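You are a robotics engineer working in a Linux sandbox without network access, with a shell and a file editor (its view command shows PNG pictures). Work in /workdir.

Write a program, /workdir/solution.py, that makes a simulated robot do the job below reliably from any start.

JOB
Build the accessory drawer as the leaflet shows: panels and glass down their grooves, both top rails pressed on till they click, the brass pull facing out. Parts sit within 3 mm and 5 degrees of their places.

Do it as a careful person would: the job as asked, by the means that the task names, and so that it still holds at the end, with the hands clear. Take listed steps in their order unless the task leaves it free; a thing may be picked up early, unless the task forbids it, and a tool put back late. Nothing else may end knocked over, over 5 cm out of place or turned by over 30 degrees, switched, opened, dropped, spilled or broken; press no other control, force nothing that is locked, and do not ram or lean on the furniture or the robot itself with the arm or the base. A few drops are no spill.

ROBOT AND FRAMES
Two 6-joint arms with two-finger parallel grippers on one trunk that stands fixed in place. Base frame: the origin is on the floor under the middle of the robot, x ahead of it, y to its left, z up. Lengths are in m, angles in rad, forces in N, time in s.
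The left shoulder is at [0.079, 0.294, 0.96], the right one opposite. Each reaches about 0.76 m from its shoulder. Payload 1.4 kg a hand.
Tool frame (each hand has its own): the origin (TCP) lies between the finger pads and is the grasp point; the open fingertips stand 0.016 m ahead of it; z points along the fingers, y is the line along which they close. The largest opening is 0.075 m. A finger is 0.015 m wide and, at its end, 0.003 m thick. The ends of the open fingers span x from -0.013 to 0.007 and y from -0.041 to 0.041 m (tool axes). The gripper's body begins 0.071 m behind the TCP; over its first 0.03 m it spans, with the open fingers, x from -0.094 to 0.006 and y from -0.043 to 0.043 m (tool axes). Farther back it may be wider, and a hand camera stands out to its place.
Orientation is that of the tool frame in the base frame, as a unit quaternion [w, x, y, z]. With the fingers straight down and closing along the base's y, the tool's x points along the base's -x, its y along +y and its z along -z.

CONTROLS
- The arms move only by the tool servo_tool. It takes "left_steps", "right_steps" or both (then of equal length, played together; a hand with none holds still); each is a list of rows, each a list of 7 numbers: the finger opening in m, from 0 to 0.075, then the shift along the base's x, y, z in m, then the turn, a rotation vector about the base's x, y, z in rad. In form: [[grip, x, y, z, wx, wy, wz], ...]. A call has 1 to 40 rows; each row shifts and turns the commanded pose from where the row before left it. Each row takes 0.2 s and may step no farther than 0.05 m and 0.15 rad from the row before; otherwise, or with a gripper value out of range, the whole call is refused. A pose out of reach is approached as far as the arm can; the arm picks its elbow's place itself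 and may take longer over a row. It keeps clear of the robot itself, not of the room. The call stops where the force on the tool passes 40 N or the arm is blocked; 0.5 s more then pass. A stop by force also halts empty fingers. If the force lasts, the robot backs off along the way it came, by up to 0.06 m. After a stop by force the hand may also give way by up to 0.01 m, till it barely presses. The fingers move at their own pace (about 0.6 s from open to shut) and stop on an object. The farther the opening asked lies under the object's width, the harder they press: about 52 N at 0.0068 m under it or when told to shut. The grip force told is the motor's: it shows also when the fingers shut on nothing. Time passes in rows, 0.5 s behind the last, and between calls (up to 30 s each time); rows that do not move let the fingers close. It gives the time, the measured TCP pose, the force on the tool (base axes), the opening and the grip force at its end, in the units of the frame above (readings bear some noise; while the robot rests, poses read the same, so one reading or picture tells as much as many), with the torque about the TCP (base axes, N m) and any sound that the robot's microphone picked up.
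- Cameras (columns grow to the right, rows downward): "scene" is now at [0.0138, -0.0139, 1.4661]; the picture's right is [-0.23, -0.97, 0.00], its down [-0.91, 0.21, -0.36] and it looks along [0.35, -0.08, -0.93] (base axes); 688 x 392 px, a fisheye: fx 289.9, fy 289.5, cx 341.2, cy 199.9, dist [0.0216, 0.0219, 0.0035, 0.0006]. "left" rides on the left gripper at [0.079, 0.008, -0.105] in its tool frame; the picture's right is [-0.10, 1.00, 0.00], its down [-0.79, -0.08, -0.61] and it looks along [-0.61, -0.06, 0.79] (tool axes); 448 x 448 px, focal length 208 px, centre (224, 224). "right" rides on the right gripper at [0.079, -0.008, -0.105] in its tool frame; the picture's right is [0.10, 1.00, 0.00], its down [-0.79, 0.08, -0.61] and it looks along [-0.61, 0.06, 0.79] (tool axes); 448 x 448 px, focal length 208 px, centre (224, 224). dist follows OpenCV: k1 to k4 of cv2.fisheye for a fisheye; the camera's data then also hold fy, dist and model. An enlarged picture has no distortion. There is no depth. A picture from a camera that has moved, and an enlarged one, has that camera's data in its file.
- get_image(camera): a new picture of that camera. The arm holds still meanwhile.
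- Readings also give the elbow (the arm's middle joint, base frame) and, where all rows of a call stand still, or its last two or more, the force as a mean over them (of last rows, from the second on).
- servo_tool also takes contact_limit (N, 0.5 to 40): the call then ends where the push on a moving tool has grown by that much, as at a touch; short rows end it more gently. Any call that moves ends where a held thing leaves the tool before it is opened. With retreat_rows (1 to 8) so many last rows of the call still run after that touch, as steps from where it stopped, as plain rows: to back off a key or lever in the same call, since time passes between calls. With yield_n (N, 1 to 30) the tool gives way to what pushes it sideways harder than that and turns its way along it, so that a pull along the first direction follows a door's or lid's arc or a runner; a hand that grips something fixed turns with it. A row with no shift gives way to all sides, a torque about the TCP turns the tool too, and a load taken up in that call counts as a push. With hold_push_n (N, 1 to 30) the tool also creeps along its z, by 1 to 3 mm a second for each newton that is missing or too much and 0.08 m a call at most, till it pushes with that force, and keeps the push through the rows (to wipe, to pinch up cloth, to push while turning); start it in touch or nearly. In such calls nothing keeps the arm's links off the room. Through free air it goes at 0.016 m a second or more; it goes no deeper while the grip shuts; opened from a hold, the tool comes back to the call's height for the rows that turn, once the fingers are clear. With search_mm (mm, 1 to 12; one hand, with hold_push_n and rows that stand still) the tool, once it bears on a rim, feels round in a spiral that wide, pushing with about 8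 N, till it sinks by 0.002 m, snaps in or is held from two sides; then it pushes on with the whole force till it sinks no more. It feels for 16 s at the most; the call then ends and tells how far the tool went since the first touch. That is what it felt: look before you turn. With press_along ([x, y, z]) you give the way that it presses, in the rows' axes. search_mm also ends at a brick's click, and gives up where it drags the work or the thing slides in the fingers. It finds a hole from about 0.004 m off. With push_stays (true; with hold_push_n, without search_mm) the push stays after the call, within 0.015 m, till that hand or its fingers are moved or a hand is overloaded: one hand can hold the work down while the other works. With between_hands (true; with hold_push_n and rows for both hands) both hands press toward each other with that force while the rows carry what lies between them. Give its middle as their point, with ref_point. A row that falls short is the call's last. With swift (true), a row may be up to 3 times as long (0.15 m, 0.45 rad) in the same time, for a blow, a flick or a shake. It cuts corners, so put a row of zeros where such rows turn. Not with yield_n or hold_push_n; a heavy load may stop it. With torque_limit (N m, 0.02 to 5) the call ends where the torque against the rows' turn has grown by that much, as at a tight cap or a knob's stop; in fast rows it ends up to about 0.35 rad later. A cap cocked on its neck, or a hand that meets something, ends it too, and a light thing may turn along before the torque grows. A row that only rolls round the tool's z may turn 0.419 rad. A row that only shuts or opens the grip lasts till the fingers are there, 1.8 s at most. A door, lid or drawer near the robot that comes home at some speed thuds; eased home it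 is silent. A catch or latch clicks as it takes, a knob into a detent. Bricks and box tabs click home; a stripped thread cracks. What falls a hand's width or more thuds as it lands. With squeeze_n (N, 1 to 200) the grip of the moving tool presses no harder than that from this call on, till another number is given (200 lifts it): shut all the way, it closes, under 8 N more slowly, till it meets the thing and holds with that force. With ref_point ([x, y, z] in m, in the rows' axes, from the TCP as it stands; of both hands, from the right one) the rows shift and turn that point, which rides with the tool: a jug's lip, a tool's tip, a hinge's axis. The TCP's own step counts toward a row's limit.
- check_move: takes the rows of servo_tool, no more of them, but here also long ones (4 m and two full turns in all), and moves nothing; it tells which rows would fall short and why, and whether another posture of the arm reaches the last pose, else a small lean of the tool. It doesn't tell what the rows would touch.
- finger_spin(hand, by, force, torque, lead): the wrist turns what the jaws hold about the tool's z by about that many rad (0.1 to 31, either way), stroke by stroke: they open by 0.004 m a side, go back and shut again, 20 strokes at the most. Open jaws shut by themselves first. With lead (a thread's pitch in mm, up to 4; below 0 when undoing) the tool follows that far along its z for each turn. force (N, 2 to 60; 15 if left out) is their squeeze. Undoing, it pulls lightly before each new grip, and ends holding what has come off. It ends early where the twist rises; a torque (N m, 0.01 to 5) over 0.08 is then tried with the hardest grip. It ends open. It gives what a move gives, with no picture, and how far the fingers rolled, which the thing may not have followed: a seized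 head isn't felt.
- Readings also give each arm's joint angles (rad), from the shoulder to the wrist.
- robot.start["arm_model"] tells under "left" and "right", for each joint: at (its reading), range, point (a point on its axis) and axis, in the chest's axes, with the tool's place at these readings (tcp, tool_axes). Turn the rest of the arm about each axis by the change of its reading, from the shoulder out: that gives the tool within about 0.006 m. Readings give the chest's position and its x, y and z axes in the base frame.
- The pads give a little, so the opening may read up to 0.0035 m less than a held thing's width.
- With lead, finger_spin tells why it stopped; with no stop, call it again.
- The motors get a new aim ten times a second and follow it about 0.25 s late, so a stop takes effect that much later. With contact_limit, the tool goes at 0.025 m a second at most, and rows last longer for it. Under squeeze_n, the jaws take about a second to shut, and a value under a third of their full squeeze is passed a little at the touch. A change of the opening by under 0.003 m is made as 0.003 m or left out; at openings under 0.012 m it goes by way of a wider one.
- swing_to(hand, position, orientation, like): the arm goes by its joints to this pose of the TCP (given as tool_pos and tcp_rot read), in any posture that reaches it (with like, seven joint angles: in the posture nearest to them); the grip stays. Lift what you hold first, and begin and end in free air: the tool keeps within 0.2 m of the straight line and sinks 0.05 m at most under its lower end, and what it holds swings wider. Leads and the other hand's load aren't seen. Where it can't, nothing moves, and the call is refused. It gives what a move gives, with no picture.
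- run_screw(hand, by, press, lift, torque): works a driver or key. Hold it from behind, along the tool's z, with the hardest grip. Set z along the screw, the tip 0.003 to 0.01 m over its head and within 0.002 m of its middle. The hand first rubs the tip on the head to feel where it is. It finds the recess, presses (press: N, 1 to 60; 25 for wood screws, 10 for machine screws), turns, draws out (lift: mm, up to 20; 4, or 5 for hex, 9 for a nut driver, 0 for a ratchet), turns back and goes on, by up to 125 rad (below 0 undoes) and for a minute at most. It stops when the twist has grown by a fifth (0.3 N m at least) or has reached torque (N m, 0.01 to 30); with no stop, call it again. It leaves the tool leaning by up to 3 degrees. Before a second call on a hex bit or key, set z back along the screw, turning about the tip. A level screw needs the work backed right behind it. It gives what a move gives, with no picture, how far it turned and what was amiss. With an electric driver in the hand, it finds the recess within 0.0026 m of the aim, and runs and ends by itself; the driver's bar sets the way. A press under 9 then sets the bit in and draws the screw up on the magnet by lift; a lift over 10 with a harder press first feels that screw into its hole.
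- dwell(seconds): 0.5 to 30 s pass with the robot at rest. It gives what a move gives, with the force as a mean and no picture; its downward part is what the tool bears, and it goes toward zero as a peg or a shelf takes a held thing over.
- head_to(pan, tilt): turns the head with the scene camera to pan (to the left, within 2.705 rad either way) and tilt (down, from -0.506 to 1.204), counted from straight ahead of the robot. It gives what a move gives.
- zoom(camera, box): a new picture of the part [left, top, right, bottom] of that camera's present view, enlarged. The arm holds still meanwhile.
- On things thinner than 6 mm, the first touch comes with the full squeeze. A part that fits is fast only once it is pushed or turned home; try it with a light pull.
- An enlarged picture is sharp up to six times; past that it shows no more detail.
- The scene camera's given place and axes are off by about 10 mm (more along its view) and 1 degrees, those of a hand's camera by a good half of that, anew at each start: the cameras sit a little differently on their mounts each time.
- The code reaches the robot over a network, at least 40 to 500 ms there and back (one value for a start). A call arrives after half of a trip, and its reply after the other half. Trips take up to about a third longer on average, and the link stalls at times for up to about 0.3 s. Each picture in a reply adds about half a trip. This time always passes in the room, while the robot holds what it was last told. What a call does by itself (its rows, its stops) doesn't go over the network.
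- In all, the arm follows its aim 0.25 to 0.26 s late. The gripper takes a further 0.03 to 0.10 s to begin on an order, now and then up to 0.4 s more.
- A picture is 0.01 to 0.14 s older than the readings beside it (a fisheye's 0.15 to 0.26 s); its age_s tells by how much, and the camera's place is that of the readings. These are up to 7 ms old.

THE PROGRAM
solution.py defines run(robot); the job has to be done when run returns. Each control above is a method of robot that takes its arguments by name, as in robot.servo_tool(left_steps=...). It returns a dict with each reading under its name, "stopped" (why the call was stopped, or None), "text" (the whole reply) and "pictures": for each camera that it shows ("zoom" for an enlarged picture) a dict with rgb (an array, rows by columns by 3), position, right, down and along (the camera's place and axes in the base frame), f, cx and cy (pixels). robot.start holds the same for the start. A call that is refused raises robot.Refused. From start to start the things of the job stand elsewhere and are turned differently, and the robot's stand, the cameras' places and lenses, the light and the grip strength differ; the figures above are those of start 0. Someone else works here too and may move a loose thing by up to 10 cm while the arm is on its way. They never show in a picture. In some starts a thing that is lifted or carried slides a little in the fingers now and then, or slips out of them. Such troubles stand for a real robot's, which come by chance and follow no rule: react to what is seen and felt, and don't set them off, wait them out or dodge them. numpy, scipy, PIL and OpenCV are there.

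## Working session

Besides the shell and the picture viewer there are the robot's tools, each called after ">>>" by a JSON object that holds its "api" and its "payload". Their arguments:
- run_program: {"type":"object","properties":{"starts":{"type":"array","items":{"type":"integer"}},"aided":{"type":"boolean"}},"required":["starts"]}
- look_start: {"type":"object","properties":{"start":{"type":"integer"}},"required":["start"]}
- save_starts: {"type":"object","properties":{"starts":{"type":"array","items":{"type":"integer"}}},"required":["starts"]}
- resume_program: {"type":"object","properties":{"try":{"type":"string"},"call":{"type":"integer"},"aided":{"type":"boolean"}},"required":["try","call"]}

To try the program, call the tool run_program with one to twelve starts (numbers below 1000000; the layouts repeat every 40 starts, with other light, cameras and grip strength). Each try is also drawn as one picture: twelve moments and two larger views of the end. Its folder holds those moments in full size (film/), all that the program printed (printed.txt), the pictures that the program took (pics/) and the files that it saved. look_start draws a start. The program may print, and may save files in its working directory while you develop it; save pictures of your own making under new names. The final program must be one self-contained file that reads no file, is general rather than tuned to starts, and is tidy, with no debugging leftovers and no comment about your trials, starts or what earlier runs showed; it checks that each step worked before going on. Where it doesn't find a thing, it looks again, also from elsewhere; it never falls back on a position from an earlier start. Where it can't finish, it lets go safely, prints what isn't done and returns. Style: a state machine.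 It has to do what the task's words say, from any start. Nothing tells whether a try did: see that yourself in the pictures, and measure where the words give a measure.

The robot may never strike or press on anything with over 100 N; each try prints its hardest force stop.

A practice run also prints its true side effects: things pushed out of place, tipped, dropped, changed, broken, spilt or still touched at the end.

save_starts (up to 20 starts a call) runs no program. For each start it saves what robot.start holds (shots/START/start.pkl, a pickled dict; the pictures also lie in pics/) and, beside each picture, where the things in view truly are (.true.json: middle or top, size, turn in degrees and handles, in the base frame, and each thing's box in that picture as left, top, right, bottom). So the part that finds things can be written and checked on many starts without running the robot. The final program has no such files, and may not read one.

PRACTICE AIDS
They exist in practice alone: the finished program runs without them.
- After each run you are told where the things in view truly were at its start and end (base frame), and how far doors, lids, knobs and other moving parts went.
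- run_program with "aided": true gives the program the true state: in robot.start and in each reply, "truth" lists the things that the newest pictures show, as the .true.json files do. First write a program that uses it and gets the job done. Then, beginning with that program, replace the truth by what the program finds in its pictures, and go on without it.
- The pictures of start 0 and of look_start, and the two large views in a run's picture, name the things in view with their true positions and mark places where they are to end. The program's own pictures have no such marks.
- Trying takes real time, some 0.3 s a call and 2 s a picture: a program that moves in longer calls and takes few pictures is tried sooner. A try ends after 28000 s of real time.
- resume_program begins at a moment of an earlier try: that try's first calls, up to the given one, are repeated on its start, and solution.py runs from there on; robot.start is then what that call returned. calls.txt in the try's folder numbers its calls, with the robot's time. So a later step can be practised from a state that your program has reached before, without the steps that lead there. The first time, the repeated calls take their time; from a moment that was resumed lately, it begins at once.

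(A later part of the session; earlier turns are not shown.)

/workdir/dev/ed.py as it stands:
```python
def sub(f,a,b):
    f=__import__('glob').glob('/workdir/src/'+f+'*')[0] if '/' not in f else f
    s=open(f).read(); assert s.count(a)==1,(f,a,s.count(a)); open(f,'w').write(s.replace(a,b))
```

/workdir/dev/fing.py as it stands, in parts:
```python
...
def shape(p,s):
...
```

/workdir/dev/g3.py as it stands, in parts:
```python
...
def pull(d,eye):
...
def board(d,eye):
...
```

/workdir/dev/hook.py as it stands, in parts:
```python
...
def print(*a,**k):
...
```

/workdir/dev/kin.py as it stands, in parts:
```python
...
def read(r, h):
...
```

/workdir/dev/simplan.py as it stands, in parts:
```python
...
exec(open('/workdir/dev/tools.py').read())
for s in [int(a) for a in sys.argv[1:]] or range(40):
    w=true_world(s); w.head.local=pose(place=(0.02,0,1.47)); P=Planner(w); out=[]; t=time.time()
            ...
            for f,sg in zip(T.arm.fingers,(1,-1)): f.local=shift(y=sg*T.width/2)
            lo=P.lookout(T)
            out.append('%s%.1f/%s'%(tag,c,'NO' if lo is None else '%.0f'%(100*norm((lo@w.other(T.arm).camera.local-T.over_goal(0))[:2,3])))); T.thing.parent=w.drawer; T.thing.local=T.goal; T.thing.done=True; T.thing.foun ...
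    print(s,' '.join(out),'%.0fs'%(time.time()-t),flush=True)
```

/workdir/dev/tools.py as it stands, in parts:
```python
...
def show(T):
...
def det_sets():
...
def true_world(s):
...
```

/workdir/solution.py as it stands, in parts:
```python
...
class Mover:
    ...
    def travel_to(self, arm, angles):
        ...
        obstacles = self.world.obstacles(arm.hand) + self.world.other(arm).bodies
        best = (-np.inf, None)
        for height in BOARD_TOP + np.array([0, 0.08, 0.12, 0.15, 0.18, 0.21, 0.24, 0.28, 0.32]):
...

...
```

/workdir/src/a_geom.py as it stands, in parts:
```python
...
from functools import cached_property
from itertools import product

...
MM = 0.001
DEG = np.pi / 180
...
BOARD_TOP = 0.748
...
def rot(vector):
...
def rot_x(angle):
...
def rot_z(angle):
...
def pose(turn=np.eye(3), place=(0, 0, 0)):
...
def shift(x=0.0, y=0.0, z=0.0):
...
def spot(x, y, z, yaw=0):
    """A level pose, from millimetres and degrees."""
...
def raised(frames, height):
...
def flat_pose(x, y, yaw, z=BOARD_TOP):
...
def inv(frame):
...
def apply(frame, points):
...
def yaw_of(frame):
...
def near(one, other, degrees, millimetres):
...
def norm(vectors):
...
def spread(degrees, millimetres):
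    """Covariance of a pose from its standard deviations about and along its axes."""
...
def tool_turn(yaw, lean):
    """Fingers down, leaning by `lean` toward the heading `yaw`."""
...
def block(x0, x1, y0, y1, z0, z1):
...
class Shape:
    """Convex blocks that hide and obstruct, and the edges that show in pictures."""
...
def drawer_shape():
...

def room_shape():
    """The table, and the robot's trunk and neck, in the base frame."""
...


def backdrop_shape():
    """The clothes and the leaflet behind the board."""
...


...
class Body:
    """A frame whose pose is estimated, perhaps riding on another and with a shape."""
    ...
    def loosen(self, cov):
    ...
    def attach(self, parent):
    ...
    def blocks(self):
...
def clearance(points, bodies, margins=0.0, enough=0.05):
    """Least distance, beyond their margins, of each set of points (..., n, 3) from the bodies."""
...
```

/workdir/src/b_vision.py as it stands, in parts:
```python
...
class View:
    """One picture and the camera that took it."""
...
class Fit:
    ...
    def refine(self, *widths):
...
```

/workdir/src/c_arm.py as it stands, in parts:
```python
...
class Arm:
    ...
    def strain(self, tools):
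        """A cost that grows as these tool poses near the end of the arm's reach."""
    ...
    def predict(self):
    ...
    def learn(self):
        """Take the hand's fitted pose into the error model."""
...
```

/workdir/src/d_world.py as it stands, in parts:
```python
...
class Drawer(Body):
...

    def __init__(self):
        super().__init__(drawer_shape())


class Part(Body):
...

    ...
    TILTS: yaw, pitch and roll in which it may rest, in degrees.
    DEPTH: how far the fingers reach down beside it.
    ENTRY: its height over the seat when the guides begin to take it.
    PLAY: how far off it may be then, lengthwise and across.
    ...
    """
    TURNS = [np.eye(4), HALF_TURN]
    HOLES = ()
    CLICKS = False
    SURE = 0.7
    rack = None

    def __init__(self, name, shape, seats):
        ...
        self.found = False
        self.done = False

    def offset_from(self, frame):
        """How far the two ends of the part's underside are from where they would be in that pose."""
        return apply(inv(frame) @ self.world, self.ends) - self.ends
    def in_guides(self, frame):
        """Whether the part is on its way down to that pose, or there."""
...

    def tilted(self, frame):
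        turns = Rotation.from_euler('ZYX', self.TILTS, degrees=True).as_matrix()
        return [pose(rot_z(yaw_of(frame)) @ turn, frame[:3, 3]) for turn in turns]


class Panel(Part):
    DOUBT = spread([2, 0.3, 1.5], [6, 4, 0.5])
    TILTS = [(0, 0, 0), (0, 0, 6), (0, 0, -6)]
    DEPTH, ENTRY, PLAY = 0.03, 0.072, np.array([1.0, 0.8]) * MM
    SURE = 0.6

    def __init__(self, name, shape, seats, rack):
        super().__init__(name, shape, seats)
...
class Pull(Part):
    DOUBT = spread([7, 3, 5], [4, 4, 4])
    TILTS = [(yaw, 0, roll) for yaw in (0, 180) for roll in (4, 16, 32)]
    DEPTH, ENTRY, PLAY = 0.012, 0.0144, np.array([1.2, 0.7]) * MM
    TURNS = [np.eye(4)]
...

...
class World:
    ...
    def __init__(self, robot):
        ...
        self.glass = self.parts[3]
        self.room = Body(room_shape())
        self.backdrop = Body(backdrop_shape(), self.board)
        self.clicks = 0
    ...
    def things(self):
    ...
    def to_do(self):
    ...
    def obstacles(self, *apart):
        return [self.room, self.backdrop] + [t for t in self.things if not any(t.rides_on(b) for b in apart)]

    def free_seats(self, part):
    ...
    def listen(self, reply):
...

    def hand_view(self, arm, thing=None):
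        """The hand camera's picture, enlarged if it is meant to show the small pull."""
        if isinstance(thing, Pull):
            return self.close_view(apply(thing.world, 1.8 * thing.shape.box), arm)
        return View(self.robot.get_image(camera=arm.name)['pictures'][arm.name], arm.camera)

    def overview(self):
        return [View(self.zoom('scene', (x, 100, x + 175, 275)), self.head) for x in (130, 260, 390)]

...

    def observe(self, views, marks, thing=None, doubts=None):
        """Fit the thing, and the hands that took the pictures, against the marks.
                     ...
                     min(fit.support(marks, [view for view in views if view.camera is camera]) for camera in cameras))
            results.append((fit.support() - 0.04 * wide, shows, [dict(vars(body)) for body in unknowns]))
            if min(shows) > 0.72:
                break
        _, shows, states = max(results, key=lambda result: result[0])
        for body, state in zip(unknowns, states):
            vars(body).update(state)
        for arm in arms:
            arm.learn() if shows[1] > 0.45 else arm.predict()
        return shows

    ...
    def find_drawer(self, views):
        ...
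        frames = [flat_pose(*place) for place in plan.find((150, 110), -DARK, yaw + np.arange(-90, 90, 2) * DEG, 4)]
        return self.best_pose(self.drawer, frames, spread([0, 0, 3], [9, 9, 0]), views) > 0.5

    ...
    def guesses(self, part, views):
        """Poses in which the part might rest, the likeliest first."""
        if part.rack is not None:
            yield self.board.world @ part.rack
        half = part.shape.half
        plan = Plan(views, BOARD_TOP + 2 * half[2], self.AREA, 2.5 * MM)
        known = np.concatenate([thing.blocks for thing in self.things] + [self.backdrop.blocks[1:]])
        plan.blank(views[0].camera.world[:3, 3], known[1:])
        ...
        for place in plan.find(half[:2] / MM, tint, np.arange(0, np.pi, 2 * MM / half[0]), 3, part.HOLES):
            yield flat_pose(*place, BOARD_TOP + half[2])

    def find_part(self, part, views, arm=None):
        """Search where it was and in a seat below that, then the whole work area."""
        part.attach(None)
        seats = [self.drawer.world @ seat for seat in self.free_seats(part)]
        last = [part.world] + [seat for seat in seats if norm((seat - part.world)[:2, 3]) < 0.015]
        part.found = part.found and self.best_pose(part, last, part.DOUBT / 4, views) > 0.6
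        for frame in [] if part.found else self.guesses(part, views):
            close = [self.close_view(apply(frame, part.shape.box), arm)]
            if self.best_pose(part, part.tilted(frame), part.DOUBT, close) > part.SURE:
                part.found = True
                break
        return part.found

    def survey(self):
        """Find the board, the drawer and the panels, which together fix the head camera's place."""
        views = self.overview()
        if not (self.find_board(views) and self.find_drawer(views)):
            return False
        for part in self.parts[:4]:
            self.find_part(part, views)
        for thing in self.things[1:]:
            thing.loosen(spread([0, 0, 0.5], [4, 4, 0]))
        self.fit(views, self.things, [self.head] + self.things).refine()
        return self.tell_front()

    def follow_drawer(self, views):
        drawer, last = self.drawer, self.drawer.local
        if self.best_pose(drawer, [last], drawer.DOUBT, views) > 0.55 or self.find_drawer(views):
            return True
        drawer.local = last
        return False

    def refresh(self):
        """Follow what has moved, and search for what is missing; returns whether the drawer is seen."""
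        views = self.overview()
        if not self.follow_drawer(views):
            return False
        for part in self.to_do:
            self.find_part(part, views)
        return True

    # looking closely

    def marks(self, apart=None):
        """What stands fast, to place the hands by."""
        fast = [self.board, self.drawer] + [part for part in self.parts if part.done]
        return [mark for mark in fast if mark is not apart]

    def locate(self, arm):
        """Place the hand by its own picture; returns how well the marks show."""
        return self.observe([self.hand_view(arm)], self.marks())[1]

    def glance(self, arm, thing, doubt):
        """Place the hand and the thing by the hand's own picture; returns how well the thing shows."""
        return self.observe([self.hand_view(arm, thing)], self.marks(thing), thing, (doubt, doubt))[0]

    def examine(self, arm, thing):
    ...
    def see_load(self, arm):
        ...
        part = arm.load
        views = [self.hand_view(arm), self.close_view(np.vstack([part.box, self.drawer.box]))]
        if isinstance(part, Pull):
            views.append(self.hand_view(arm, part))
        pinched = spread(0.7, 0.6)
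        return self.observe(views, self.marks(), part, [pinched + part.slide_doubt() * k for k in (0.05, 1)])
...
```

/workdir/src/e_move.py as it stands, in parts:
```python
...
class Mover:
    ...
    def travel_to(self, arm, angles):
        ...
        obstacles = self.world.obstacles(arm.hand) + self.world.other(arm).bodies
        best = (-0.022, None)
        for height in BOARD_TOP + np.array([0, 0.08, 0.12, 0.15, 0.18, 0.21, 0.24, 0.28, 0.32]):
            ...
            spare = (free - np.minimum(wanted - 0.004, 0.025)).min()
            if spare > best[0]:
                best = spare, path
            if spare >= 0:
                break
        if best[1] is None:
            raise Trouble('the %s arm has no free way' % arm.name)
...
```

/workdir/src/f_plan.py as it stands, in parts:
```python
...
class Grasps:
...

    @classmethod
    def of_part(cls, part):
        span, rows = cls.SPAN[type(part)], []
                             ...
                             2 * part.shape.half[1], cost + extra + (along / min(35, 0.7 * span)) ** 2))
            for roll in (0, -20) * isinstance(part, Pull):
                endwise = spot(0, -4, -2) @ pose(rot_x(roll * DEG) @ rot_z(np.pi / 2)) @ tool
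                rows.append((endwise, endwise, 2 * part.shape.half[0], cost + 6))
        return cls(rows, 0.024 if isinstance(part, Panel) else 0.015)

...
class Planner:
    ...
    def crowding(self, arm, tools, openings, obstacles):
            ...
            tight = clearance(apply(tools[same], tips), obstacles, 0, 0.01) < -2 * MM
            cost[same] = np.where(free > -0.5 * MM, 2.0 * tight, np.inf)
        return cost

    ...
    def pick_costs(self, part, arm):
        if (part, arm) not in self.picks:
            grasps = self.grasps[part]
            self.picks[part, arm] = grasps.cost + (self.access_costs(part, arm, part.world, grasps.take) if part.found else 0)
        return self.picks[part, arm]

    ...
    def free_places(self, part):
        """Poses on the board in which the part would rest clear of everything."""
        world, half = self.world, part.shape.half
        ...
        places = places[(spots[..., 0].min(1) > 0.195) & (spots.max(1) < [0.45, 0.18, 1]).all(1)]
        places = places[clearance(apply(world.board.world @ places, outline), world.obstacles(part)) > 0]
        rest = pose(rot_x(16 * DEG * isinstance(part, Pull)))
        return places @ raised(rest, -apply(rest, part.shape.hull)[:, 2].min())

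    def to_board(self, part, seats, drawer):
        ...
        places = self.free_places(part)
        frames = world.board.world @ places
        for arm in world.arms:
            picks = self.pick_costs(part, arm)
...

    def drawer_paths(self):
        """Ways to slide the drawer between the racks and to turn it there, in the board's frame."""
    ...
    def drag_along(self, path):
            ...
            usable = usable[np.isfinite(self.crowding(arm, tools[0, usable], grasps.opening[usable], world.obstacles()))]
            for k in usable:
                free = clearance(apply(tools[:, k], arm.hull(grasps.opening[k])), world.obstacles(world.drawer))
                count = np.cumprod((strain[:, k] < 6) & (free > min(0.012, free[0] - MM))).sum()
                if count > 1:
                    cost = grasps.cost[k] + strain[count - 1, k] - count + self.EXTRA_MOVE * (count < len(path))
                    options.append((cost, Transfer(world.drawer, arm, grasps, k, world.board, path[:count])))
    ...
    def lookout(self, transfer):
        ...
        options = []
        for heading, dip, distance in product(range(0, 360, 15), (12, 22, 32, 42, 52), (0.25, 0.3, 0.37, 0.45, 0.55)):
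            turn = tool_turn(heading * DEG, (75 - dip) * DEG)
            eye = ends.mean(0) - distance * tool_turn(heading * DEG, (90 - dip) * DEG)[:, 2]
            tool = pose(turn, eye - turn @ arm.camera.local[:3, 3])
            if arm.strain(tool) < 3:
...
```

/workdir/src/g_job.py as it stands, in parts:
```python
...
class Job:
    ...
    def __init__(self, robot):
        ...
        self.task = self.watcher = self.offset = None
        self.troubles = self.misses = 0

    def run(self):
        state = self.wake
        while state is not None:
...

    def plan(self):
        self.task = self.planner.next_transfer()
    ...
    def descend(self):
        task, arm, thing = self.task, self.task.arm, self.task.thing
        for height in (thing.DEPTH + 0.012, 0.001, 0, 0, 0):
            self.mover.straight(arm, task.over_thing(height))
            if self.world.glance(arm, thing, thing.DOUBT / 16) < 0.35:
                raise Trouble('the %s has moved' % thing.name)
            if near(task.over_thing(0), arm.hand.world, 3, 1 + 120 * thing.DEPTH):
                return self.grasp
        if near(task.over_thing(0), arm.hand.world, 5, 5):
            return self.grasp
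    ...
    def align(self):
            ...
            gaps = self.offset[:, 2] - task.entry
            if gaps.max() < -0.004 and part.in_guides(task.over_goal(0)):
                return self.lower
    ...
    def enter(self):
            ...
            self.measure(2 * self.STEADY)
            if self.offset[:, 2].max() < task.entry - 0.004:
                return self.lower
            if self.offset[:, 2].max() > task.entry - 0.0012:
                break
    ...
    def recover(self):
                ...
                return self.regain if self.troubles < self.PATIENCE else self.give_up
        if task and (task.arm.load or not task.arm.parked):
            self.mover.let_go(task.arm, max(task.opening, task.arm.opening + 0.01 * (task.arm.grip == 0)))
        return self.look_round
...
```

View /workdir/start0/pics/000_scene.png

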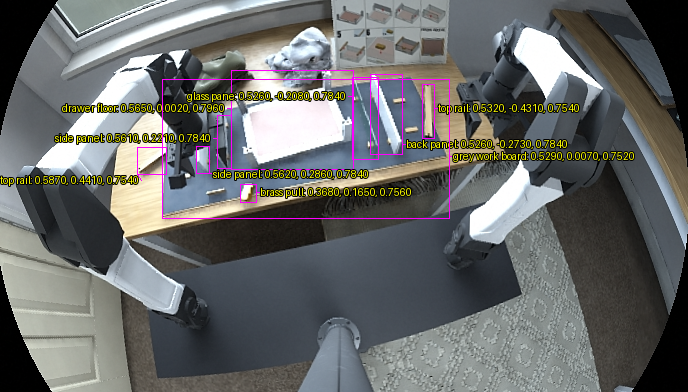

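```bash
cd /workdir && export OMP_NUM_THREADS=1 && cp -r src /tmp/src_before && python3 - <<'E'
exec(open('dev/ed.py').read())
sub('e_',"best = (-0.022, None)","best = (-np.inf, None)")
sub('e_','''            if spare > best[0]:
                best = spare, path
            if spare >= 0:
                break
''','''            if spare > best[0] and free.min() > min(0.004, free[0], free[-1]) - 0.003:
                best = spare, path
            if best[0] >= 0:
                break
''')
# world
sub('d_','''    def __init__(self):
        super().__init__(drawer_shape())
''','''    def __init__(self):
        super().__init__(drawer_shape())
        self.failures = []
''')
sub('d_','''    DEPTH: how far the fingers reach down beside it.
''','''    RESTS: rolls in which it may be laid down, upright first, each with a cost.
    DEPTH: how far the fingers reach down beside it.
''')
sub('d_','''    HOLES = ()
    CLICKS = False
''','''    RESTS = [(0, 0)]
    HOLES = ()
    CLICKS = False
''')
sub('d_','''        self.done = False

''','''        self.done = False
        self.failures = []

''')
sub('d_','''    def tilted(self, frame):
        turns = Rotation.from_euler('ZYX', self.TILTS, degrees=True).as_matrix()
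        return [pose(rot_z(yaw_of(frame)) @ turn, frame[:3, 3]) for turn in turns]
''','''    def tilted(self, frame):
        turns = Rotation.from_euler('ZYX', self.TILTS, degrees=True).as_matrix()
        return [pose(rot_z(yaw_of(frame)) @ turn, frame[:3, 3]) for turn in turns]

    def resting(self, roll):
        """The part's pose when it touches a level plane, rolled by so many degrees."""
        frame = pose(rot_x(roll * DEG))
        return raised(frame, -apply(frame, self.shape.hull)[:, 2].min())

    def failures_here(self):
        return [task for task in self.failures if near(task.origin, self.world, 360, 30)]
''')
sub('d_',"for roll in (4, 16, 32)]\n","for roll in (4, 16, 32, 90, -90, 180)]\n    RESTS = [(16, 0), (38, 2), (-22, 2), (105, 25), (-108, 25)]\n")
sub('d_','''            results.append((fit.support() - 0.04 * wide, shows, [dict(vars(body)) for body in unknowns]))
            if min(shows) > 0.72:
                break
        _, shows, states = max(results, key=lambda result: result[0])
        for body, state in zip(unknowns, states):
            vars(body).update(state)
        for arm in arms:
            arm.learn() if shows[1] > 0.45 else arm.predict()
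''','''            results.append((fit.support() - 0.04 * wide, shows, [dict(vars(body)) for body in unknowns]))
            if min(shows) > 0.72:
                break
        _, shows, states = max(results, key=lambda result: result[0])
        for body, state in zip(unknowns, states):
            vars(body).update(state)
        for arm in arms:
            arm.learn() if shows[1] > 0.45 else arm.predict()
''')
sub('d_','''        return self.observe([self.hand_view(arm, thing)], self.marks(thing), thing, (doubt, doubt))[0]
''','''        return self.observe(self.hand_views(arm, thing), self.marks(thing), thing, (doubt, doubt))[0]
''')
sub('d_','''    def hand_view(self, arm, thing=None):
        """The hand camera's picture, enlarged if it is meant to show the small pull."""
        if isinstance(thing, Pull):
            return self.close_view(apply(thing.world, 1.8 * thing.shape.box), arm)
        return View(self.robot.get_image(camera=arm.name)['pictures'][arm.name], arm.camera)
''','''    def hand_views(self, arm, thing=None):
        """The hand camera's picture, and an enlarged one if they are meant to show the small pull."""
        views = [View(self.listen(self.robot.get_image(camera=arm.name))['pictures'][arm.name], arm.camera)]
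        if isinstance(thing, Pull):
            views.append(self.close_view(apply(thing.world, 1.8 * thing.shape.box), arm))
        return views
''')
sub('d_',"return self.observe([self.hand_view(arm)], self.marks())[1]","return self.observe(self.hand_views(arm), self.marks())[1]")
sub('d_','''        if isinstance(thing, Pull):
            self.locate(arm)
            frames = [thing.world] + thing.tilted(thing.world)
            return self.best_pose(thing, frames, thing.DOUBT, [self.hand_view(arm, thing)])
        return self.glance(arm, thing, thing.DOUBT / 2)
''','''        if not isinstance(thing, Pull):
            return self.glance(arm, thing, thing.DOUBT / 2)
        whole, close = self.hand_views(arm, thing)
        self.observe([whole], self.marks())
        return self.resting_pose(thing, [thing.world] + thing.tilted(thing.world), thing.DOUBT, [close])
''')
sub('d_','''        views = [self.hand_view(arm), self.close_view(np.vstack([part.box, self.drawer.box]))]
        if isinstance(part, Pull):
            views.append(self.hand_view(arm, part))
''','''        views = self.hand_views(arm, part) + [self.close_view(np.vstack([part.box, self.drawer.box]))]
''')
sub('d_','''    def observe(self, views''','''    def resting_pose(self, part, frames, doubt, views):
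        """Fit the part, and slide it along the line of sight until it rests on something; returns its support."""
        support = self.best_pose(part, frames, doubt, views)
        sight = (part.world - views[0].camera.world)[:3, 3]
        steps = np.arange(-15, 15, 0.25)[:, None] * MM * sight / norm(sight)
        gaps = clearance(part.hull + steps[:, None], self.obstacles(part))
        part.local = shift(*steps[(abs(gaps) + 0.15 * norm(steps)).argmin()]) @ part.local
        return support

    def observe(self, views''')
sub('d_','''        """Poses in which the part might rest, the likeliest first."""
        if part.rack is not None:
            yield self.board.world @ part.rack
''','''        """Sets of poses in which the part might rest: as it was or in a seat below that, in its rack, elsewhere."""
        if part.found:
            seats = [self.drawer.world @ seat for seat in self.free_seats(part)]
            yield [part.world] + part.tilted(part.world) + [seat for seat in seats if norm((seat - part.world)[:2, 3]) < 0.015]
        if part.rack is not None:
            yield part.tilted(self.board.world @ part.rack)
''')
sub('d_',"known = np.concatenate([thing.blocks for thing in self.things] + [self.backdrop.blocks[1:]])","known = np.concatenate([thing.blocks for thing in self.things if thing is not part] + [self.backdrop.blocks[1:]])")
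sub('d_',"            yield flat_pose(*place, BOARD_TOP + half[2])\n","            yield part.tilted(flat_pose(*place, BOARD_TOP + half[2]))\n")
s=open('src/d_world.py').read()
a=s.index('    def find_part'); b=s.index('    def survey')
s=s[:a]+'''    def find_part(self, part, views, arm=None):
        """Look closely at each place where the part might be; places where it was sought in vain count less."""
        part.attach(None)
        best = (-np.inf, None)
        for frames in self.guesses(part, views):
            support = self.resting_pose(part, frames, part.DOUBT, [self.close_view(apply(frames[0], part.shape.box), arm)])
            merit = support - 0.15 * len(part.failures_here())
            if support > part.SURE and merit > best[0]:
                best = merit, part.local
            if merit > part.SURE + 0.15:
                break
        part.found = best[1] is not None
        if part.found:
            part.local = best[1]
        return part.found

'''+s[b:]
open('src/d_world.py','w').write(s)
sub('d_','''        for part in self.parts[:4]:
            self.find_part(part, views)
        for thing in self.things[1:]:
            thing.loosen(spread([0, 0, 0.5], [4, 4, 0]))
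        self.fit(views, self.things, [self.head] + self.things).refine()
        return self.tell_front()

    def follow_drawer(self, views):
        drawer, last = self.drawer, self.drawer.local
        if self.best_pose(drawer, [last], drawer.DOUBT, views) > 0.55 or self.find_drawer(views):
            return True
''','''        level = [self.drawer] + [part for part in self.to_do if isinstance(part, Panel) and self.find_part(part, views)]
        for thing in level:
            thing.loosen(spread([0, 0, 0.5], [4, 4, 0]))
        self.fit(views, [self.board] + level, [self.head, self.board] + level).refine()
        return self.parts[0].done or self.tell_front()

    def follow_drawer(self, views):
        drawer, last = self.drawer, self.drawer.local
        if self.best_pose(drawer, [last], drawer.DOUBT, views) > 0.8 or self.find_drawer(views):
            return True
''')
sub('d_',"        return self.best_pose(self.drawer, frames, spread([0, 0, 3], [9, 9, 0]), views) > 0.5","        return self.best_pose(self.drawer, frames + [self.drawer.world], spread([0, 0, 3], [9, 9, 0]), views) > 0.5")
# planner
sub('f_','''            for roll in (0, -20) * isinstance(part, Pull):
                endwise = spot(0, -4, -2) @ pose(rot_x(roll * DEG) @ rot_z(np.pi / 2)) @ tool
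                rows.append((endwise, endwise, 2 * part.shape.half[0], cost + 6))
''','''        for roll, heading in product(range(0, 360, 6), (90, -90) * isinstance(part, Pull)):
            endwise = pose(rot_x(roll * DEG) @ tool_turn(heading * DEG, 0)) @ spot(0, 0, -12)
            rows.append((endwise, endwise, 2 * part.shape.half[0], 8))
''')
sub('f_','''"""Poses on the board in which the part would rest clear of everything."""''','''"""Level poses on the board at which the part would lie clear of everything."""''')
sub('f_','''        places = places[clearance(apply(world.board.world @ places, outline), world.obstacles(part)) > 0]
        rest = pose(rot_x(16 * DEG * isinstance(part, Pull)))
        return places @ raised(rest, -apply(rest, part.shape.hull)[:, 2].min())
''','''        return places[clearance(apply(world.board.world @ places, outline), world.obstacles(part)) > 0]
''')
s=open('src/f_plan.py').read()
a=s.index('        frames = world.board.world @ places\n'); b=s.index('    def drawer_paths')
s=s[:a]+'''        uprights = world.board.world @ places @ part.resting(part.RESTS[0][0])
        for arm in world.arms:
            later = grasps.cost + np.min([self.seat_costs(part, arm, seat @ turn, drawer[None])[0]
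                                          for seat, turn in product(seats, part.TURNS)], 0).clip(0, 20)
            onward = (later + arm.strain(uprights[:, None] @ grasps.hold)).min(1) + norm((uprights - part.world)[:, :3, 3])
            for roll, extra in part.RESTS[:1] if part.world[2, 2] > 0.5 else part.RESTS:
                picks, goals = self.pick_costs(part, arm) + extra + self.EXTRA_MOVE, places @ part.resting(roll)
                rough = onward + (picks + arm.strain((world.board.world @ goals)[:, None] @ grasps.hold)).min(1)
                for k in np.argsort(rough)[:min(8, np.isfinite(rough).sum())]:
                    now = picks + self.access_costs(part, arm, world.board.world @ goals[k], grasps.hold)
                    cost = now.min() + (later + self.access_costs(part, arm, uprights[k], grasps.hold)).min()
                    if cost < best[0]:
                        best = cost, Transfer(part, arm, grasps, now.argmin(), world.board, goals[k])
        return best

'''+s[b:]
open('src/f_plan.py','w').write(s)
sub('f_','''        if (part, arm) not in self.picks:
            grasps = self.grasps[part]
            self.picks[part, arm] = grasps.cost + (self.access_costs(part, arm, part.world, grasps.take) if part.found else 0)
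''','''        """Cost of taking the part where it lies, with each grasp; grasps that failed there cost more."""
        if (part, arm) not in self.picks:
            grasps = self.grasps[part]
            access = self.access_costs(part, arm, part.world, grasps.take) if part.found else 0
            failed = sum(grasps.like(part.world, task) for task in part.failures_here() if task.arm is arm)
            self.picks[part, arm] = grasps.cost + access + failed ** 2
''')
sub('f_','''    @classmethod
    def of_part''','''    def like(self, frame, task):
        """Which grasps, on a thing in this pose, turn the hand much as in that transfer."""
        return ((frame @ self.take) * (task.origin @ task.take))[:, :3, :3].sum((1, 2)) > 1 + 2 * np.cos(18 * DEG)

    @classmethod
    def of_part''')
sub('f_','''            for k in usable:
''','''            failed = sum((grasps.like(world.drawer.world, task) for task in world.drawer.failures), 0 * grasps.cost)
            for k in usable:
''')
sub('f_',"cost = grasps.cost[k] + strain[count - 1, k] - count +","cost = grasps.cost[k] + failed[k] ** 2 + strain[count - 1, k] - count +")
# job
sub('g_','''        self.troubles = self.misses = 0

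''','''        self.troubles = self.misses = 0
        self.head_angles = cycle([(0, 1.06), (-0.15, 1.0), (0.1, 1.1)])

''')
sub('a_',"from itertools import product","from itertools import cycle, product")
s=open('src/g_job.py').read()
a=s.index('    def survey'); b=s.index('    def plan(')
s=s[:a]+'''    def survey(self):
        for pan, tilt in islice(self.head_angles, 3):
            self.world.update(self.robot.head_to(pan=pan, tilt=tilt))
            if self.world.survey():
                return self.look_round
        print('The work board and the drawer floor were not found.')
        return None

    def look_round(self):
        for arm in sorted(self.world.arms, key=lambda arm: arm is not self.watcher):
            self.mover.park(arm)
        self.task = None
        if self.troubles >= self.PATIENCE or not self.world.to_do:
            return None
        if not self.world.refresh():
            self.troubles += 1
            return self.survey
        return self.plan if self.world.to_do[0].found else self.search

    def search(self):
        """Look over the table with the hands' cameras for a part that the head does not see."""
        world, part = self.world, self.world.to_do[0]
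        for arm in world.arms:
            for y, heading in ((0.5, 30), (0.25, 0), (0.0, -30)):
                turn = tool_turn(arm.side * heading * DEG + 0.5 * np.sin(2 * self.troubles), -10 * DEG)
                self.mover.travel(arm, pose(turn, (0.47, arm.side * y, BOARD_TOP + 0.17)))
                views = world.hand_views(arm)
                world.observe(views, world.marks())
                if world.find_part(part, views, arm):
                    return self.plan
            self.mover.park(arm)
        raise Trouble('the %s is not to be seen' % part.name)

'''+s[b:]
open('src/g_job.py','w').write(s)
sub('a_',"from itertools import cycle, product","from itertools import cycle, islice, product")
sub('g_','''            if self.world.glance(arm, thing, thing.DOUBT / 16) < 0.35:
                raise Trouble('the %s has moved' % thing.name)
            if near(task.over_thing(0), arm.hand.world, 3, 1 + 120 * thing.DEPTH):
                return self.grasp
''','''            if self.world.glance(arm, thing, thing.DOUBT / 16) < 0.35 and height > thing.DEPTH:
                raise Trouble('the %s has moved' % thing.name)
            if near(task.over_thing(0), arm.hand.world, 3, (1 if height else 2.5) + 120 * thing.DEPTH):
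                return self.grasp
''')
sub('g_',"for height in (thing.DEPTH + 0.012, 0.001, 0, 0, 0):","for height in (thing.DEPTH + 0.012, 0.001, 0, 0):")
sub('g_','''            if self.offset[:, 2].max() < task.entry - 0.004:
                return self.lower
''','''            if task.thing.in_guides(task.over_goal(0)):
                return self.lower
''')
sub('g_',"if gaps.max() < -0.004 and part.in_guides(task.over_goal(0)):","if part.in_guides(task.over_goal(0)):")
sub('g_','''        if task and (task.arm.load or not task.arm.parked):
''','''        if task and task not in task.thing.failures:
            task.thing.failures.append(task)
        if task and (task.arm.load or not task.arm.parked):
''')
E
dev/mk; grep -h "obs" runs/01[56]*/dbg.txt | awk '{for(i=1;i<=NF;i++) if($i=="M") print $(i+1)}' | awk -F/ 'NF>=3{print int($1/5)*5}' | sort -n | uniq -c | tr '\n' ';'; echo; grep -h "best drawer" runs/01[56]*/dbg.txt | awk '{print int($5*20)/20}' | sort -n | uniq -c | tr '\n' ';'; (python3 dev/simplan.py $(seq 0 19) > /tmp/p1.txt &  python3 dev/simplan.py $(seq 20 39) > /tmp/p2.txt; wait); cat /tmp/p1.txt /tmp/p2.txt
```

```text
      1 20;      1 25;      1 50;      2 55;     10 60;      6 65;      4 70;     11 75;     24 80;     28 85;     57 90;     15 95;
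     65 0;      1 0.6;      3 0.65;      4 0.7;      9 0.75;     13 0.8;     11 0.85;     22 0.9;      2 0.95;0 DRAGR 6>-36,y0(l7) R3.0/36 L1.4/29 L2.1/36 R1.2/29 STAGEL rail(9.4) L2.0/36 R0.2/29 L0.1/36 27s
1 DRAGL 2>-28,y0(l0) R0.9/29 L1.4/31 L0.3/28 R0.1/29 L0.3/28 R0.0/29 FAIL brass pull 17s
2 DRAGL -0>-30,y-50(l0) R0.3/29 L0.9/28 L0.3/28 R0.1/28 L0.1/29 R0.0/28 L0.8/34 15s
3 R2.2/36 R1.3/29 L0.4/28 R0.0/36 L0.3/29 R0.0/36 FAIL brass pull 14s
4 DRAGR -90>-72,y0(l0) R0.1/36 L0.3/25 L1.5/29 R0.1/29 L1.3/29 R0.0/34 L2.0/36 17s
5 R2.2/36 R2.8/29 L0.3/28 R0.0/34 L0.1/29 R0.0/36 STAGEL pull(0.1) L0.3/31 16s
6 DRAGR 0>-36,y-50(l0) R1.3/36 L2.1/36 L4.9/31 R0.3/29 L2.1/28 R0.1/29 L1.7/29 19s
7 DRAGR -89>-47,y-50(l0) R0.1/36 L1.0/25 L0.9/29 R0.1/29 L0.7/29 R0.0/29 L0.0/34 19s
8 R0.5/29 L2.0/29 L0.1/28 R0.1/29 L1.4/29 R0.0/34 DRAGL 106>64,y0(l0) STAGEL pull(2.4) L1.2/31 15s
9 DRAGL 170>-172,y-50(l0) R0.0/36 R1.4/36 L0.1/28 R0.4/36 L0.0/28 R0.0/28 STAGEL pull(5.3) L1.8/34 21s
10 R0.1/28 L0.0/34 L2.8/29 R1.2/34 L0.0/34 R1.6/29 L2.8/29 12s
11 R2.9/36 R0.5/29 L0.9/28 R0.0/36 L0.7/28 R0.1/28 L1.8/27 15s
12 STAGER pull(0.0) DRAGL 171>147,y-50(l0) R0.1/34 L0.3/28 L1.4/28 R0.3/29 L0.3/29 R0.0/29 R0.1/29 27s
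13 DRAGR -87>-51,y-50(l0) R0.3/36 L0.2/28 L0.4/29 R0.3/28 L0.3/29 R0.0/34 L0.0/28 17s
14 DRAGR 12>-48,y-50(l0) R0.1/36 R0.4/28 R1.4/36 R0.0/36 L2.0/29 R0.0/29 L0.5/31 19s
15 DRAGR -84>-42,y-50(l0) R0.3/29 L0.9/28 L0.7/29 R0.3/29 L0.7/29 R0.0/29 L2.0/34 16s
16 DRAGR -104>-38,y-50(l0) R0.3/29 R2.1/36 L1.4/29 R0.1/29 L1.3/29 R0.1/29 L0.3/34 17s
17 R1.8/36 R1.3/29 L0.3/28 R0.0/36 L0.3/29 R0.0/36 R0.0/36 12s
18 DRAGR 90>78,y-50(l0) R0.3/29 R2.1/29 L0.1/NO R0.0/29 L0.1/NO R0.4/36 DRAGL 78>42,y-50(l7) STAGEL pull(10.0) L1.3/27 19s
19 DRAGR -163>167,y-50(l0) R0.0/34 R2.8/29 L0.5/28 R0.8/36 L0.3/28 R0.0/36 DRAGL 167>-121,y-50(l21) L2.3/29 17s
20 DRAGR 102>-12,y-50(l42) R0.5/36 R2.1/29 L0.3/28 R0.0/34 L0.1/29 R0.0/28 L0.1/31 25s
21 DRAGR 92>-118,y-50(l28) R0.1/29 R1.3/29 L0.7/31 R0.4/29 L0.4/27 R0.6/29 L1.8/28 17s
22 DRAGL 0>-36,y-50(l0) R0.3/36 L0.5/28 L0.3/29 R0.1/28 L0.1/29 R0.0/29 L0.1/34 17s
23 DRAGL -95>-41,y-50(l0) R0.9/29 L0.3/29 L0.5/29 R0.5/28 L0.3/29 R0.0/36 L0.0/28 16s
24 DRAGR 104>8,y-50(l21) DRAGL 8>-40,y-50(l0) R0.1/36 L1.4/NO L0.5/29 R0.1/34 L0.3/29 R0.0/29 L0.3/34 26s
25 DRAGL 8>-34,y-50(l7) R1.5/36 L0.9/29 L0.8/29 R0.5/29 L0.7/29 R0.0/29 L0.0/34 16s
26 R0.0/29 R0.7/29 L0.3/NO R0.2/29 L0.3/NO R0.3/36 STAGEL pull(1.2) L1.2/28 16s
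27 DRAGR -76>-34,y-50(l0) R1.1/29 L2.8/31 L1.4/29 R0.1/29 L1.3/29 R0.0/29 L0.2/34 15s
28 STAGEL pull(0.0) DRAGL -1>-37,y-25(l0) R0.3/36 L0.9/28 L0.3/29 R0.1/29 L0.5/29 R0.0/29 L0.0/34 28s
29 DRAGR 5>-115,y-50(l0) R0.1/29 R2.3/29 L0.4/31 R0.7/29 L0.1/31 R0.7/29 L1.4/29 17s
30 R0.7/36 R1.3/28 L0.1/28 R0.0/34 L0.1/28 R0.0/28 STAGEL pull(8.0) L4.9/31 15s
31 DRAGR 0>-36,y-50(l0) R1.3/29 L2.7/31 L1.8/29 R0.3/29 L1.4/29 R0.1/29 STAGEL pull(8.0) L0.2/29 21s
32 DRAGL -91>-43,y-50(l0) R1.4/29 L0.6/29 L1.3/29 R0.7/29 L0.9/29 R0.0/29 L0.0/34 16s
33 STAGEL pull(4.5) DRAGL 0>-30,y-50(l0) R0.6/29 L2.1/31 L0.5/28 R0.1/29 L0.5/28 R0.1/29 L0.0/34 23s
34 DRAGL -76>-100,y-50(l0) R0.0/29 R1.1/29 L0.3/NO R0.1/28 L0.3/25 R0.3/36 L0.6/29 18s
35 DRAGR 4>-32,y0(l0) R3.0/29 L1.3/29 L1.4/36 R0.9/29 L1.3/36 R0.1/29 L0.3/34 13s
36 DRAGR -100>-40,y-50(l0) R0.3/29 L1.1/28 L0.9/29 R0.2/29 L0.7/29 R0.0/29 L0.5/34 16s
37 DRAGL -179>-89,y-50(l14) DRAGR -89>-35,y-50(l7) R1.4/36 L1.3/28 L0.9/29 R0.3/29 L0.8/29 R0.0/29 L0.4/36 17s
38 DRAGL 98>-4,y0(l14) R0.7/36 R1.4/28 L0.1/28 R0.0/34 STAGEL rail(10.0) L0.1/28 R0.0/28 L0.9/31 30s
39 R1.7/36 R1.3/29 L0.3/28 R0.0/36 L0.3/29 R0.0/36 STAGER pull(8.0) R0.0/34 16s
```

```bash
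cd /workdir && export OMP_NUM_THREADS=1 && grep -h "TASK brass" runs/016_start3/dbg.txt runs/015_start1/dbg.txt | head -5; python3 - <<'E'
exec(open('dev/tools.py').read())
ims=[]
for s in (1,3,18,30,31,39,9,33,8,35,36,0):
    w=true_world(s); P=Planner(w); p=w.parts[6]; G=P.grasps[p]
    print(s,show(p.world),'in board',show(inv(w.board.world)@p.world),'in drawer',show(inv(w.drawer.world)@p.world))
    for a in w.arms:
        T=p.world@G.take; st=np.isfinite(a.strain(T))
        o=lambda obs: np.isfinite(P.crowding(a,T,G.opening,obs))
        c=P.pick_costs(p,a)
        if s in (1,3): print('  ',a.name,st.sum(),'room',(st&o([w.room])).sum(),'+board',(st&o([w.room,w.board])).sum(),'+drawer',(st&o([w.room,w.board,w.drawer])).sum(),'all',np.isfinite(c).sum(),c.min())
E
```

```text
TASK brass pull right to drawer floor take (0.0 -0.0 15.0 | y-0.0 p0.0 r180.0) goal (0.0 -105.9 75.8 | y0.0 p0.0 r0.0) ()
TASK brass pull right to drawer floor take (0.0 1.4 14.9 | y0.0 p0.0 r175.0) goal (0.0 -105.9 75.8 | y0.0 p0.0 r0.0) ()
TASK brass pull right to drawer floor take (0.0 -0.0 13.5 | y-0.0 p0.0 r180.0) goal (0.0 -105.9 75.8 | y0.0 p0.0 r0.0) ()
TASK brass pull right to drawer floor take (1.9 -0.0 14.1 | y-0.0 p7.0 r180.0) goal (0.0 -105.9 75.8 | y0.0 p0.0 r0.0) ()
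TASK brass pull right to drawer floor take (1.9 -0.0 14.1 | y-0.0 p7.0 r180.0) goal (0.0 -105.9 75.8 | y0.0 p0.0 r0.0) ()
1 (256.0 -67.0 756.0 | y-118.0 p0.0 r34.0) in board (29.9 -176.7 8.0 | y-29.0 p0.0 r34.0) in drawer (-1.6 -222.2 8.0 | y-31.0 p0.0 r34.0)
   left 190 room 2 +board 2 +drawer 2 all 2 8.090459516628558
   right 182 room 5 +board 4 +drawer 3 all 3 8.0
3 (269.0 -200.0 757.0 | y-47.0 p0.0 r16.0) in board (61.7 -156.8 9.0 | y44.0 p0.0 r16.0) in drawer (61.7 -154.9 9.0 | y44.0 p-0.0 r16.0)
   left 79 room 11 +board 10 +drawer 8 all 8 8.078763201544067
   right 237 room 41 +board 40 +drawer 5 all 5 8.0
18 (250.0 186.0 751.0 | y-109.0 p0.0 r30.0) in board (-289.8 -186.0 3.0 | y-18.0 p0.0 r30.0) in drawer (-216.0 342.3 3.0 | y-108.0 p0.0 r30.0)
30 (206.0 231.0 757.0 | y-101.0 p0.0 r17.0) in board (-331.0 -164.0 9.0 | y-11.0 p0.0 r17.0) in drawer (-331.0 -164.0 9.0 | y-11.0 p0.0 r17.0)
31 (417.0 170.0 757.0 | y-93.0 p0.0 r16.0) in board (-251.1 -113.7 9.0 | y-4.0 p0.0 r16.0) in drawer (-251.1 -115.6 9.0 | y-4.0 p0.0 r16.0)
39 (252.0 -160.0 757.0 | y163.0 p0.0 r16.0) in board (24.9 -167.5 9.0 | y-106.0 p0.0 r16.0) in drawer (24.9 -165.6 9.0 | y-106.0 p0.0 r16.0)
9 (233.0 98.0 757.0 | y18.0 p0.0 r16.0) in board (-199.3 -159.4 9.0 | y109.0 p0.0 r16.0) in drawer (183.2 215.9 9.0 | y-61.0 p0.0 r16.0)
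33 (327.0 61.0 757.0 | y125.0 p-0.0 r16.0) in board (-136.6 -145.8 9.0 | y-146.0 p0.0 r16.0) in drawer (-136.6 -145.6 9.0 | y-146.0 p0.0 r16.0)
8 (251.0 167.0 757.0 | y-168.0 p0.0 r16.0) in board (-208.3 -129.5 9.0 | y-79.0 p0.0 r16.0) in drawer (-84.0 221.2 9.0 | y175.0 p0.0 r16.0)
35 (352.0 88.0 757.0 | y162.0 p0.0 r16.0) in board (-63.0 -165.0 9.0 | y-108.0 p0.0 r16.0) in drawer (-47.6 -164.1 9.0 | y-112.0 p0.0 r16.0)
36 (311.0 187.0 756.0 | y-122.0 p0.0 r34.0) in board (-236.1 -177.1 8.0 | y-30.0 p0.0 r34.0) in drawer (206.4 -172.9 8.0 | y70.0 p0.0 r34.0)
0 (368.0 165.0 757.0 | y153.0 p0.0 r16.0) in board (-155.2 -165.6 9.0 | y-116.0 p0.0 r16.0) in drawer (-179.5 -182.0 9.0 | y-122.0 p0.0 r16.0)
```

```bash
cd /workdir && export OMP_NUM_THREADS=1 && python3 - <<'E'
exec(open('dev/ed.py').read())
s=open('src/a_geom.py').read()
a=s.index('def room_shape'); b=s.index('def backdrop_shape')
s=s[:a]+'''def table_shape():
    return Shape([block(140, 1200, -1200, 1200, 600, 740)], coarse=500)


def trunk_shape():
    return Shape([block(-200, 150, -430, 430, 600, 872), block(-100, 70, -80, 80, 872, 1400)], coarse=500)


'''+s[b:]
open('src/a_geom.py','w').write(s)
sub('d_',"        self.room = Body(room_shape())\n","        self.table = Body(table_shape())\n        self.trunk = Body(trunk_shape())\n")
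sub('d_',"[self.room, self.backdrop]","[self.table, self.trunk, self.backdrop]")
sub('f_','''            cost[same] = np.where(free > -0.5 * MM, 2.0 * tight, np.inf)
''','''            cramped = (0.03 - clearance(apply(tools[same], hull), [self.world.trunk], 0, 0.03)) / 0.005
            cost[same] = np.where(free > -0.5 * MM, 2.0 * tight + cramped ** 2, np.inf)
''')
sub('f_',"part.RESTS[:1] if part.world[2, 2] > 0.5 else part.RESTS","part.RESTS[:3] if part.world[2, 2] > -0.5 else part.RESTS")
sub('f_',"access + failed ** 2","access + 3 * failed ** 2")
sub('f_',"failed[k] ** 2","3 * failed[k] ** 2")
E
dev/mk; (python3 dev/simplan.py 1 3 8 9 18 > /tmp/p1.txt &  python3 dev/simplan.py 24 26 30 31 34 39 > /tmp/p2.txt; wait); cat /tmp/p1.txt /tmp/p2.txt
cat > dev/pulltest.py <<'E'
exec(open('dev/tools.py').read())
for s,w,views,T in det_sets():
    for t,v,f in T:
        if t['name'][:2]!='br': continue
        p=w.parts[6]; t0=time.time()
        r=w.resting_pose(p,p.tilted(f),p.DOUBT,[v]); e=Rotation.from_matrix(p.world[:3,:3]).as_euler('ZYX',degrees=True)
        bad=abs((e[0]-t['yaw']+180)%360-180)>15 or abs(e[2]-t['tilt'])>20
        print('%d:%.2f%s'%(s,r,' BAD y%.0f r%.0f'%(e[0]-t['yaw'],e[2]) if bad else ''),end='; ',flush=True)
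E
python3 dev/pulltest.py
```

```text
1 DRAGL 2>-28,y0(l0) R0.9/29 L1.4/31 L0.3/28 R0.1/29 L0.3/28 R0.0/29 STAGER pull(11.8) R0.1/34 29s
3 R2.2/36 R1.3/29 L0.4/28 R0.0/36 L0.3/29 R0.0/36 R23.8/29 23s
8 R0.5/29 L2.0/29 L0.1/28 R0.1/29 L1.4/29 R0.0/34 DRAGL 106>100,y-50(l0) L3.9/NO 13s
9 R0.0/36 R1.4/29 L0.3/29 R0.7/36 L0.3/29 R0.0/28 STAGER pull(0.3) R0.8/29 24s
18 DRAGR 90>0,y-50(l0) R0.7/36 R2.1/28 L0.1/28 R0.0/34 L0.1/29 R0.0/28 STAGEL pull(10.0) L0.1/31 30s
24 DRAGR 104>-40,y-50(l49) R0.1/36 L1.4/NO L0.5/29 R0.1/29 L0.3/29 R0.0/29 L0.3/34 22s
26 R0.0/29 R0.7/29 L0.3/NO R0.2/29 L0.3/NO R0.3/36 STAGEL pull(1.2) L1.2/28 22s
30 R0.7/36 R1.3/28 L0.1/28 R0.0/34 L0.1/28 R0.0/28 STAGEL pull(8.0) L2.1/31 16s
31 DRAGR 0>-36,y-50(l0) R1.3/29 L2.7/31 L1.8/29 R0.3/29 L1.4/29 R0.1/29 STAGEL pull(8.0) L0.2/29 28s
34 DRAGL -76>-100,y-50(l0) R0.0/29 R1.1/29 L0.3/NO R0.1/29 L0.3/25 R0.3/36 L0.6/29 22s
39 R1.7/36 R1.3/29 L0.3/28 R0.0/36 L0.3/29 R0.0/36 STAGER pull(8.0) R0.0/34 25s
41:0.78 BAD y177 r172; 42:0.89; 43:0.77; 44:0.63; 45:0.69; 46:0.85; 48:0.74; 49:0.71; 50:0.67 BAD y-179 r176; 51:0.87; 52:0.75; 54:0.67; 
```

```bash
cd /workdir && export OMP_NUM_THREADS=1 && python3 - <<'E'
src=open('dev/simplan.py').read()
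src=src.replace("            lo=P.lookout(T)\n","""            lo=P.lookout(T)
            if lo is None:
                print('drawer',show(w.drawer.world),'goal',show(T.over_goal(0)),'tool',show(T.over_goal(0)@T.hold),T.arm.name)
""")
import sys; sys.argv=['',26,8]
src=src.replace("for s in [","""_c=clearance
def clearance(p,b,*a):
    r=_c(p,b,*a)
    if len(b)>25: LOG.append(round(float(r)*1000))
    return r
LOG=[]
_l=Planner.lookout
def lk(s,t):
    LOG.clear(); r=_l(s,t)
    if r is None: print(len(LOG),sorted(LOG)[-8:])
    return r
Planner.lookout=lk
for s in [""",1)
exec(src)
E
```

```text
57 [-2, -2, 0, 1, 2, 4, 6, 16]
drawer (380.0 -172.0 748.0 | y160.0 p0.0 r0.0) goal (249.4 -124.5 799.6 | y-110.0 p0.0 r0.0) tool (250.7 -120.8 822.6 | y70.0 p14.0 r180.0) left
53 [2, 2, 4, 5, 7, 8, 8, 20]
drawer (380.0 -172.0 748.0 | y160.0 p0.0 r0.0) goal (249.4 -124.5 842.0 | y70.0 p0.0 r0.0) tool (250.7 -120.8 854.8 | y70.0 p14.0 r180.0) left
26 R0.0/29 R0.7/29 L0.3/NO R0.2/29 L0.3/NO R0.3/36 STAGEL pull(1.2) L1.2/28 23s
93 [-4, -3, -3, -3, -1, 0, 3, 11]
drawer (334.1 -39.9 748.0 | y11.0 p0.0 r0.0) goal (354.3 -143.9 823.8 | y11.0 p0.0 r0.0) tool (334.0 -147.8 838.4 | y11.0 p-21.0 r180.0) left
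8 R0.5/29 L2.0/29 L0.1/28 R0.1/29 L1.4/29 R0.0/34 DRAGL 106>100,y-50(l0) L3.9/NO 13s
```

```bash
cd /workdir && export OMP_NUM_THREADS=1 && python3 - <<'E'
exec(open('dev/ed.py').read())
sub('f_','''        for heading, dip, distance in product(range(0, 360, 15), (12, 22, 32, 42, 52), (0.25, 0.3, 0.37, 0.45, 0.55)):
            turn = tool_turn(heading * DEG, (75 - dip) * DEG)
            eye = ends.mean(0) - distance * tool_turn(heading * DEG, (90 - dip) * DEG)[:, 2]
''','''        for heading, dip, distance, roll in product(range(0, 360, 15), (12, 22, 32, 42, 52),
                                                    (0.25, 0.3, 0.37, 0.45, 0.55), (0, 90, -90, 180)):
            way = tool_turn(heading * DEG, (90 - dip) * DEG)[:, 2]
            turn = rot(roll * DEG * way) @ tool_turn(heading * DEG, ((30 if roll else 75) - dip) * DEG)
            eye = ends.mean(0) - distance * way
''')
E
sed -i 's/(0.25, 0.3, 0.37, 0.45, 0.55), (0, 90, -90, 180))/(0.25, 0.3, 0.37, 0.45, 0.55), (0,))/' src/f_plan.py; python3 - <<'E'
exec(open('/workdir/dev/tools.py').read())
w=true_world(0); a=w.arms[0]
for lean in (0,30,63):
    T=pose(tool_turn(0,lean*DEG))@a.camera.local; print(lean,'cam at',T[:3,3],'looks',T[:3,2],'down',T[:3,1])
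E
ls runs/016_start8/pics | sed -n 40,60p | tr '\n' ' '
```

```text
0 cam at [-0.08   0.007  0.105] looks [ 0.61 -0.06 -0.79] down [ 0.786 -0.076  0.613]
30 cam at [-0.122  0.007  0.051] looks [ 0.923 -0.06  -0.379] down [ 0.375 -0.076  0.924]
63 cam at [-0.13   0.007 -0.023] looks [ 0.981 -0.06   0.185] down [-0.189 -0.076  0.979]
022_zoom.png 023_zoom.json 023_zoom.png 024_zoom.json 024_zoom.png 027_right.json 027_right.png 029_right.json 029_right.png 032_right.json 032_right.png 035_right.json 035_right.png 036_zoom.json 036_zoom.png 039_right.json 039_right.png 040_zoom.json 040_zoom.png 043_left.json 043_left.png 
```

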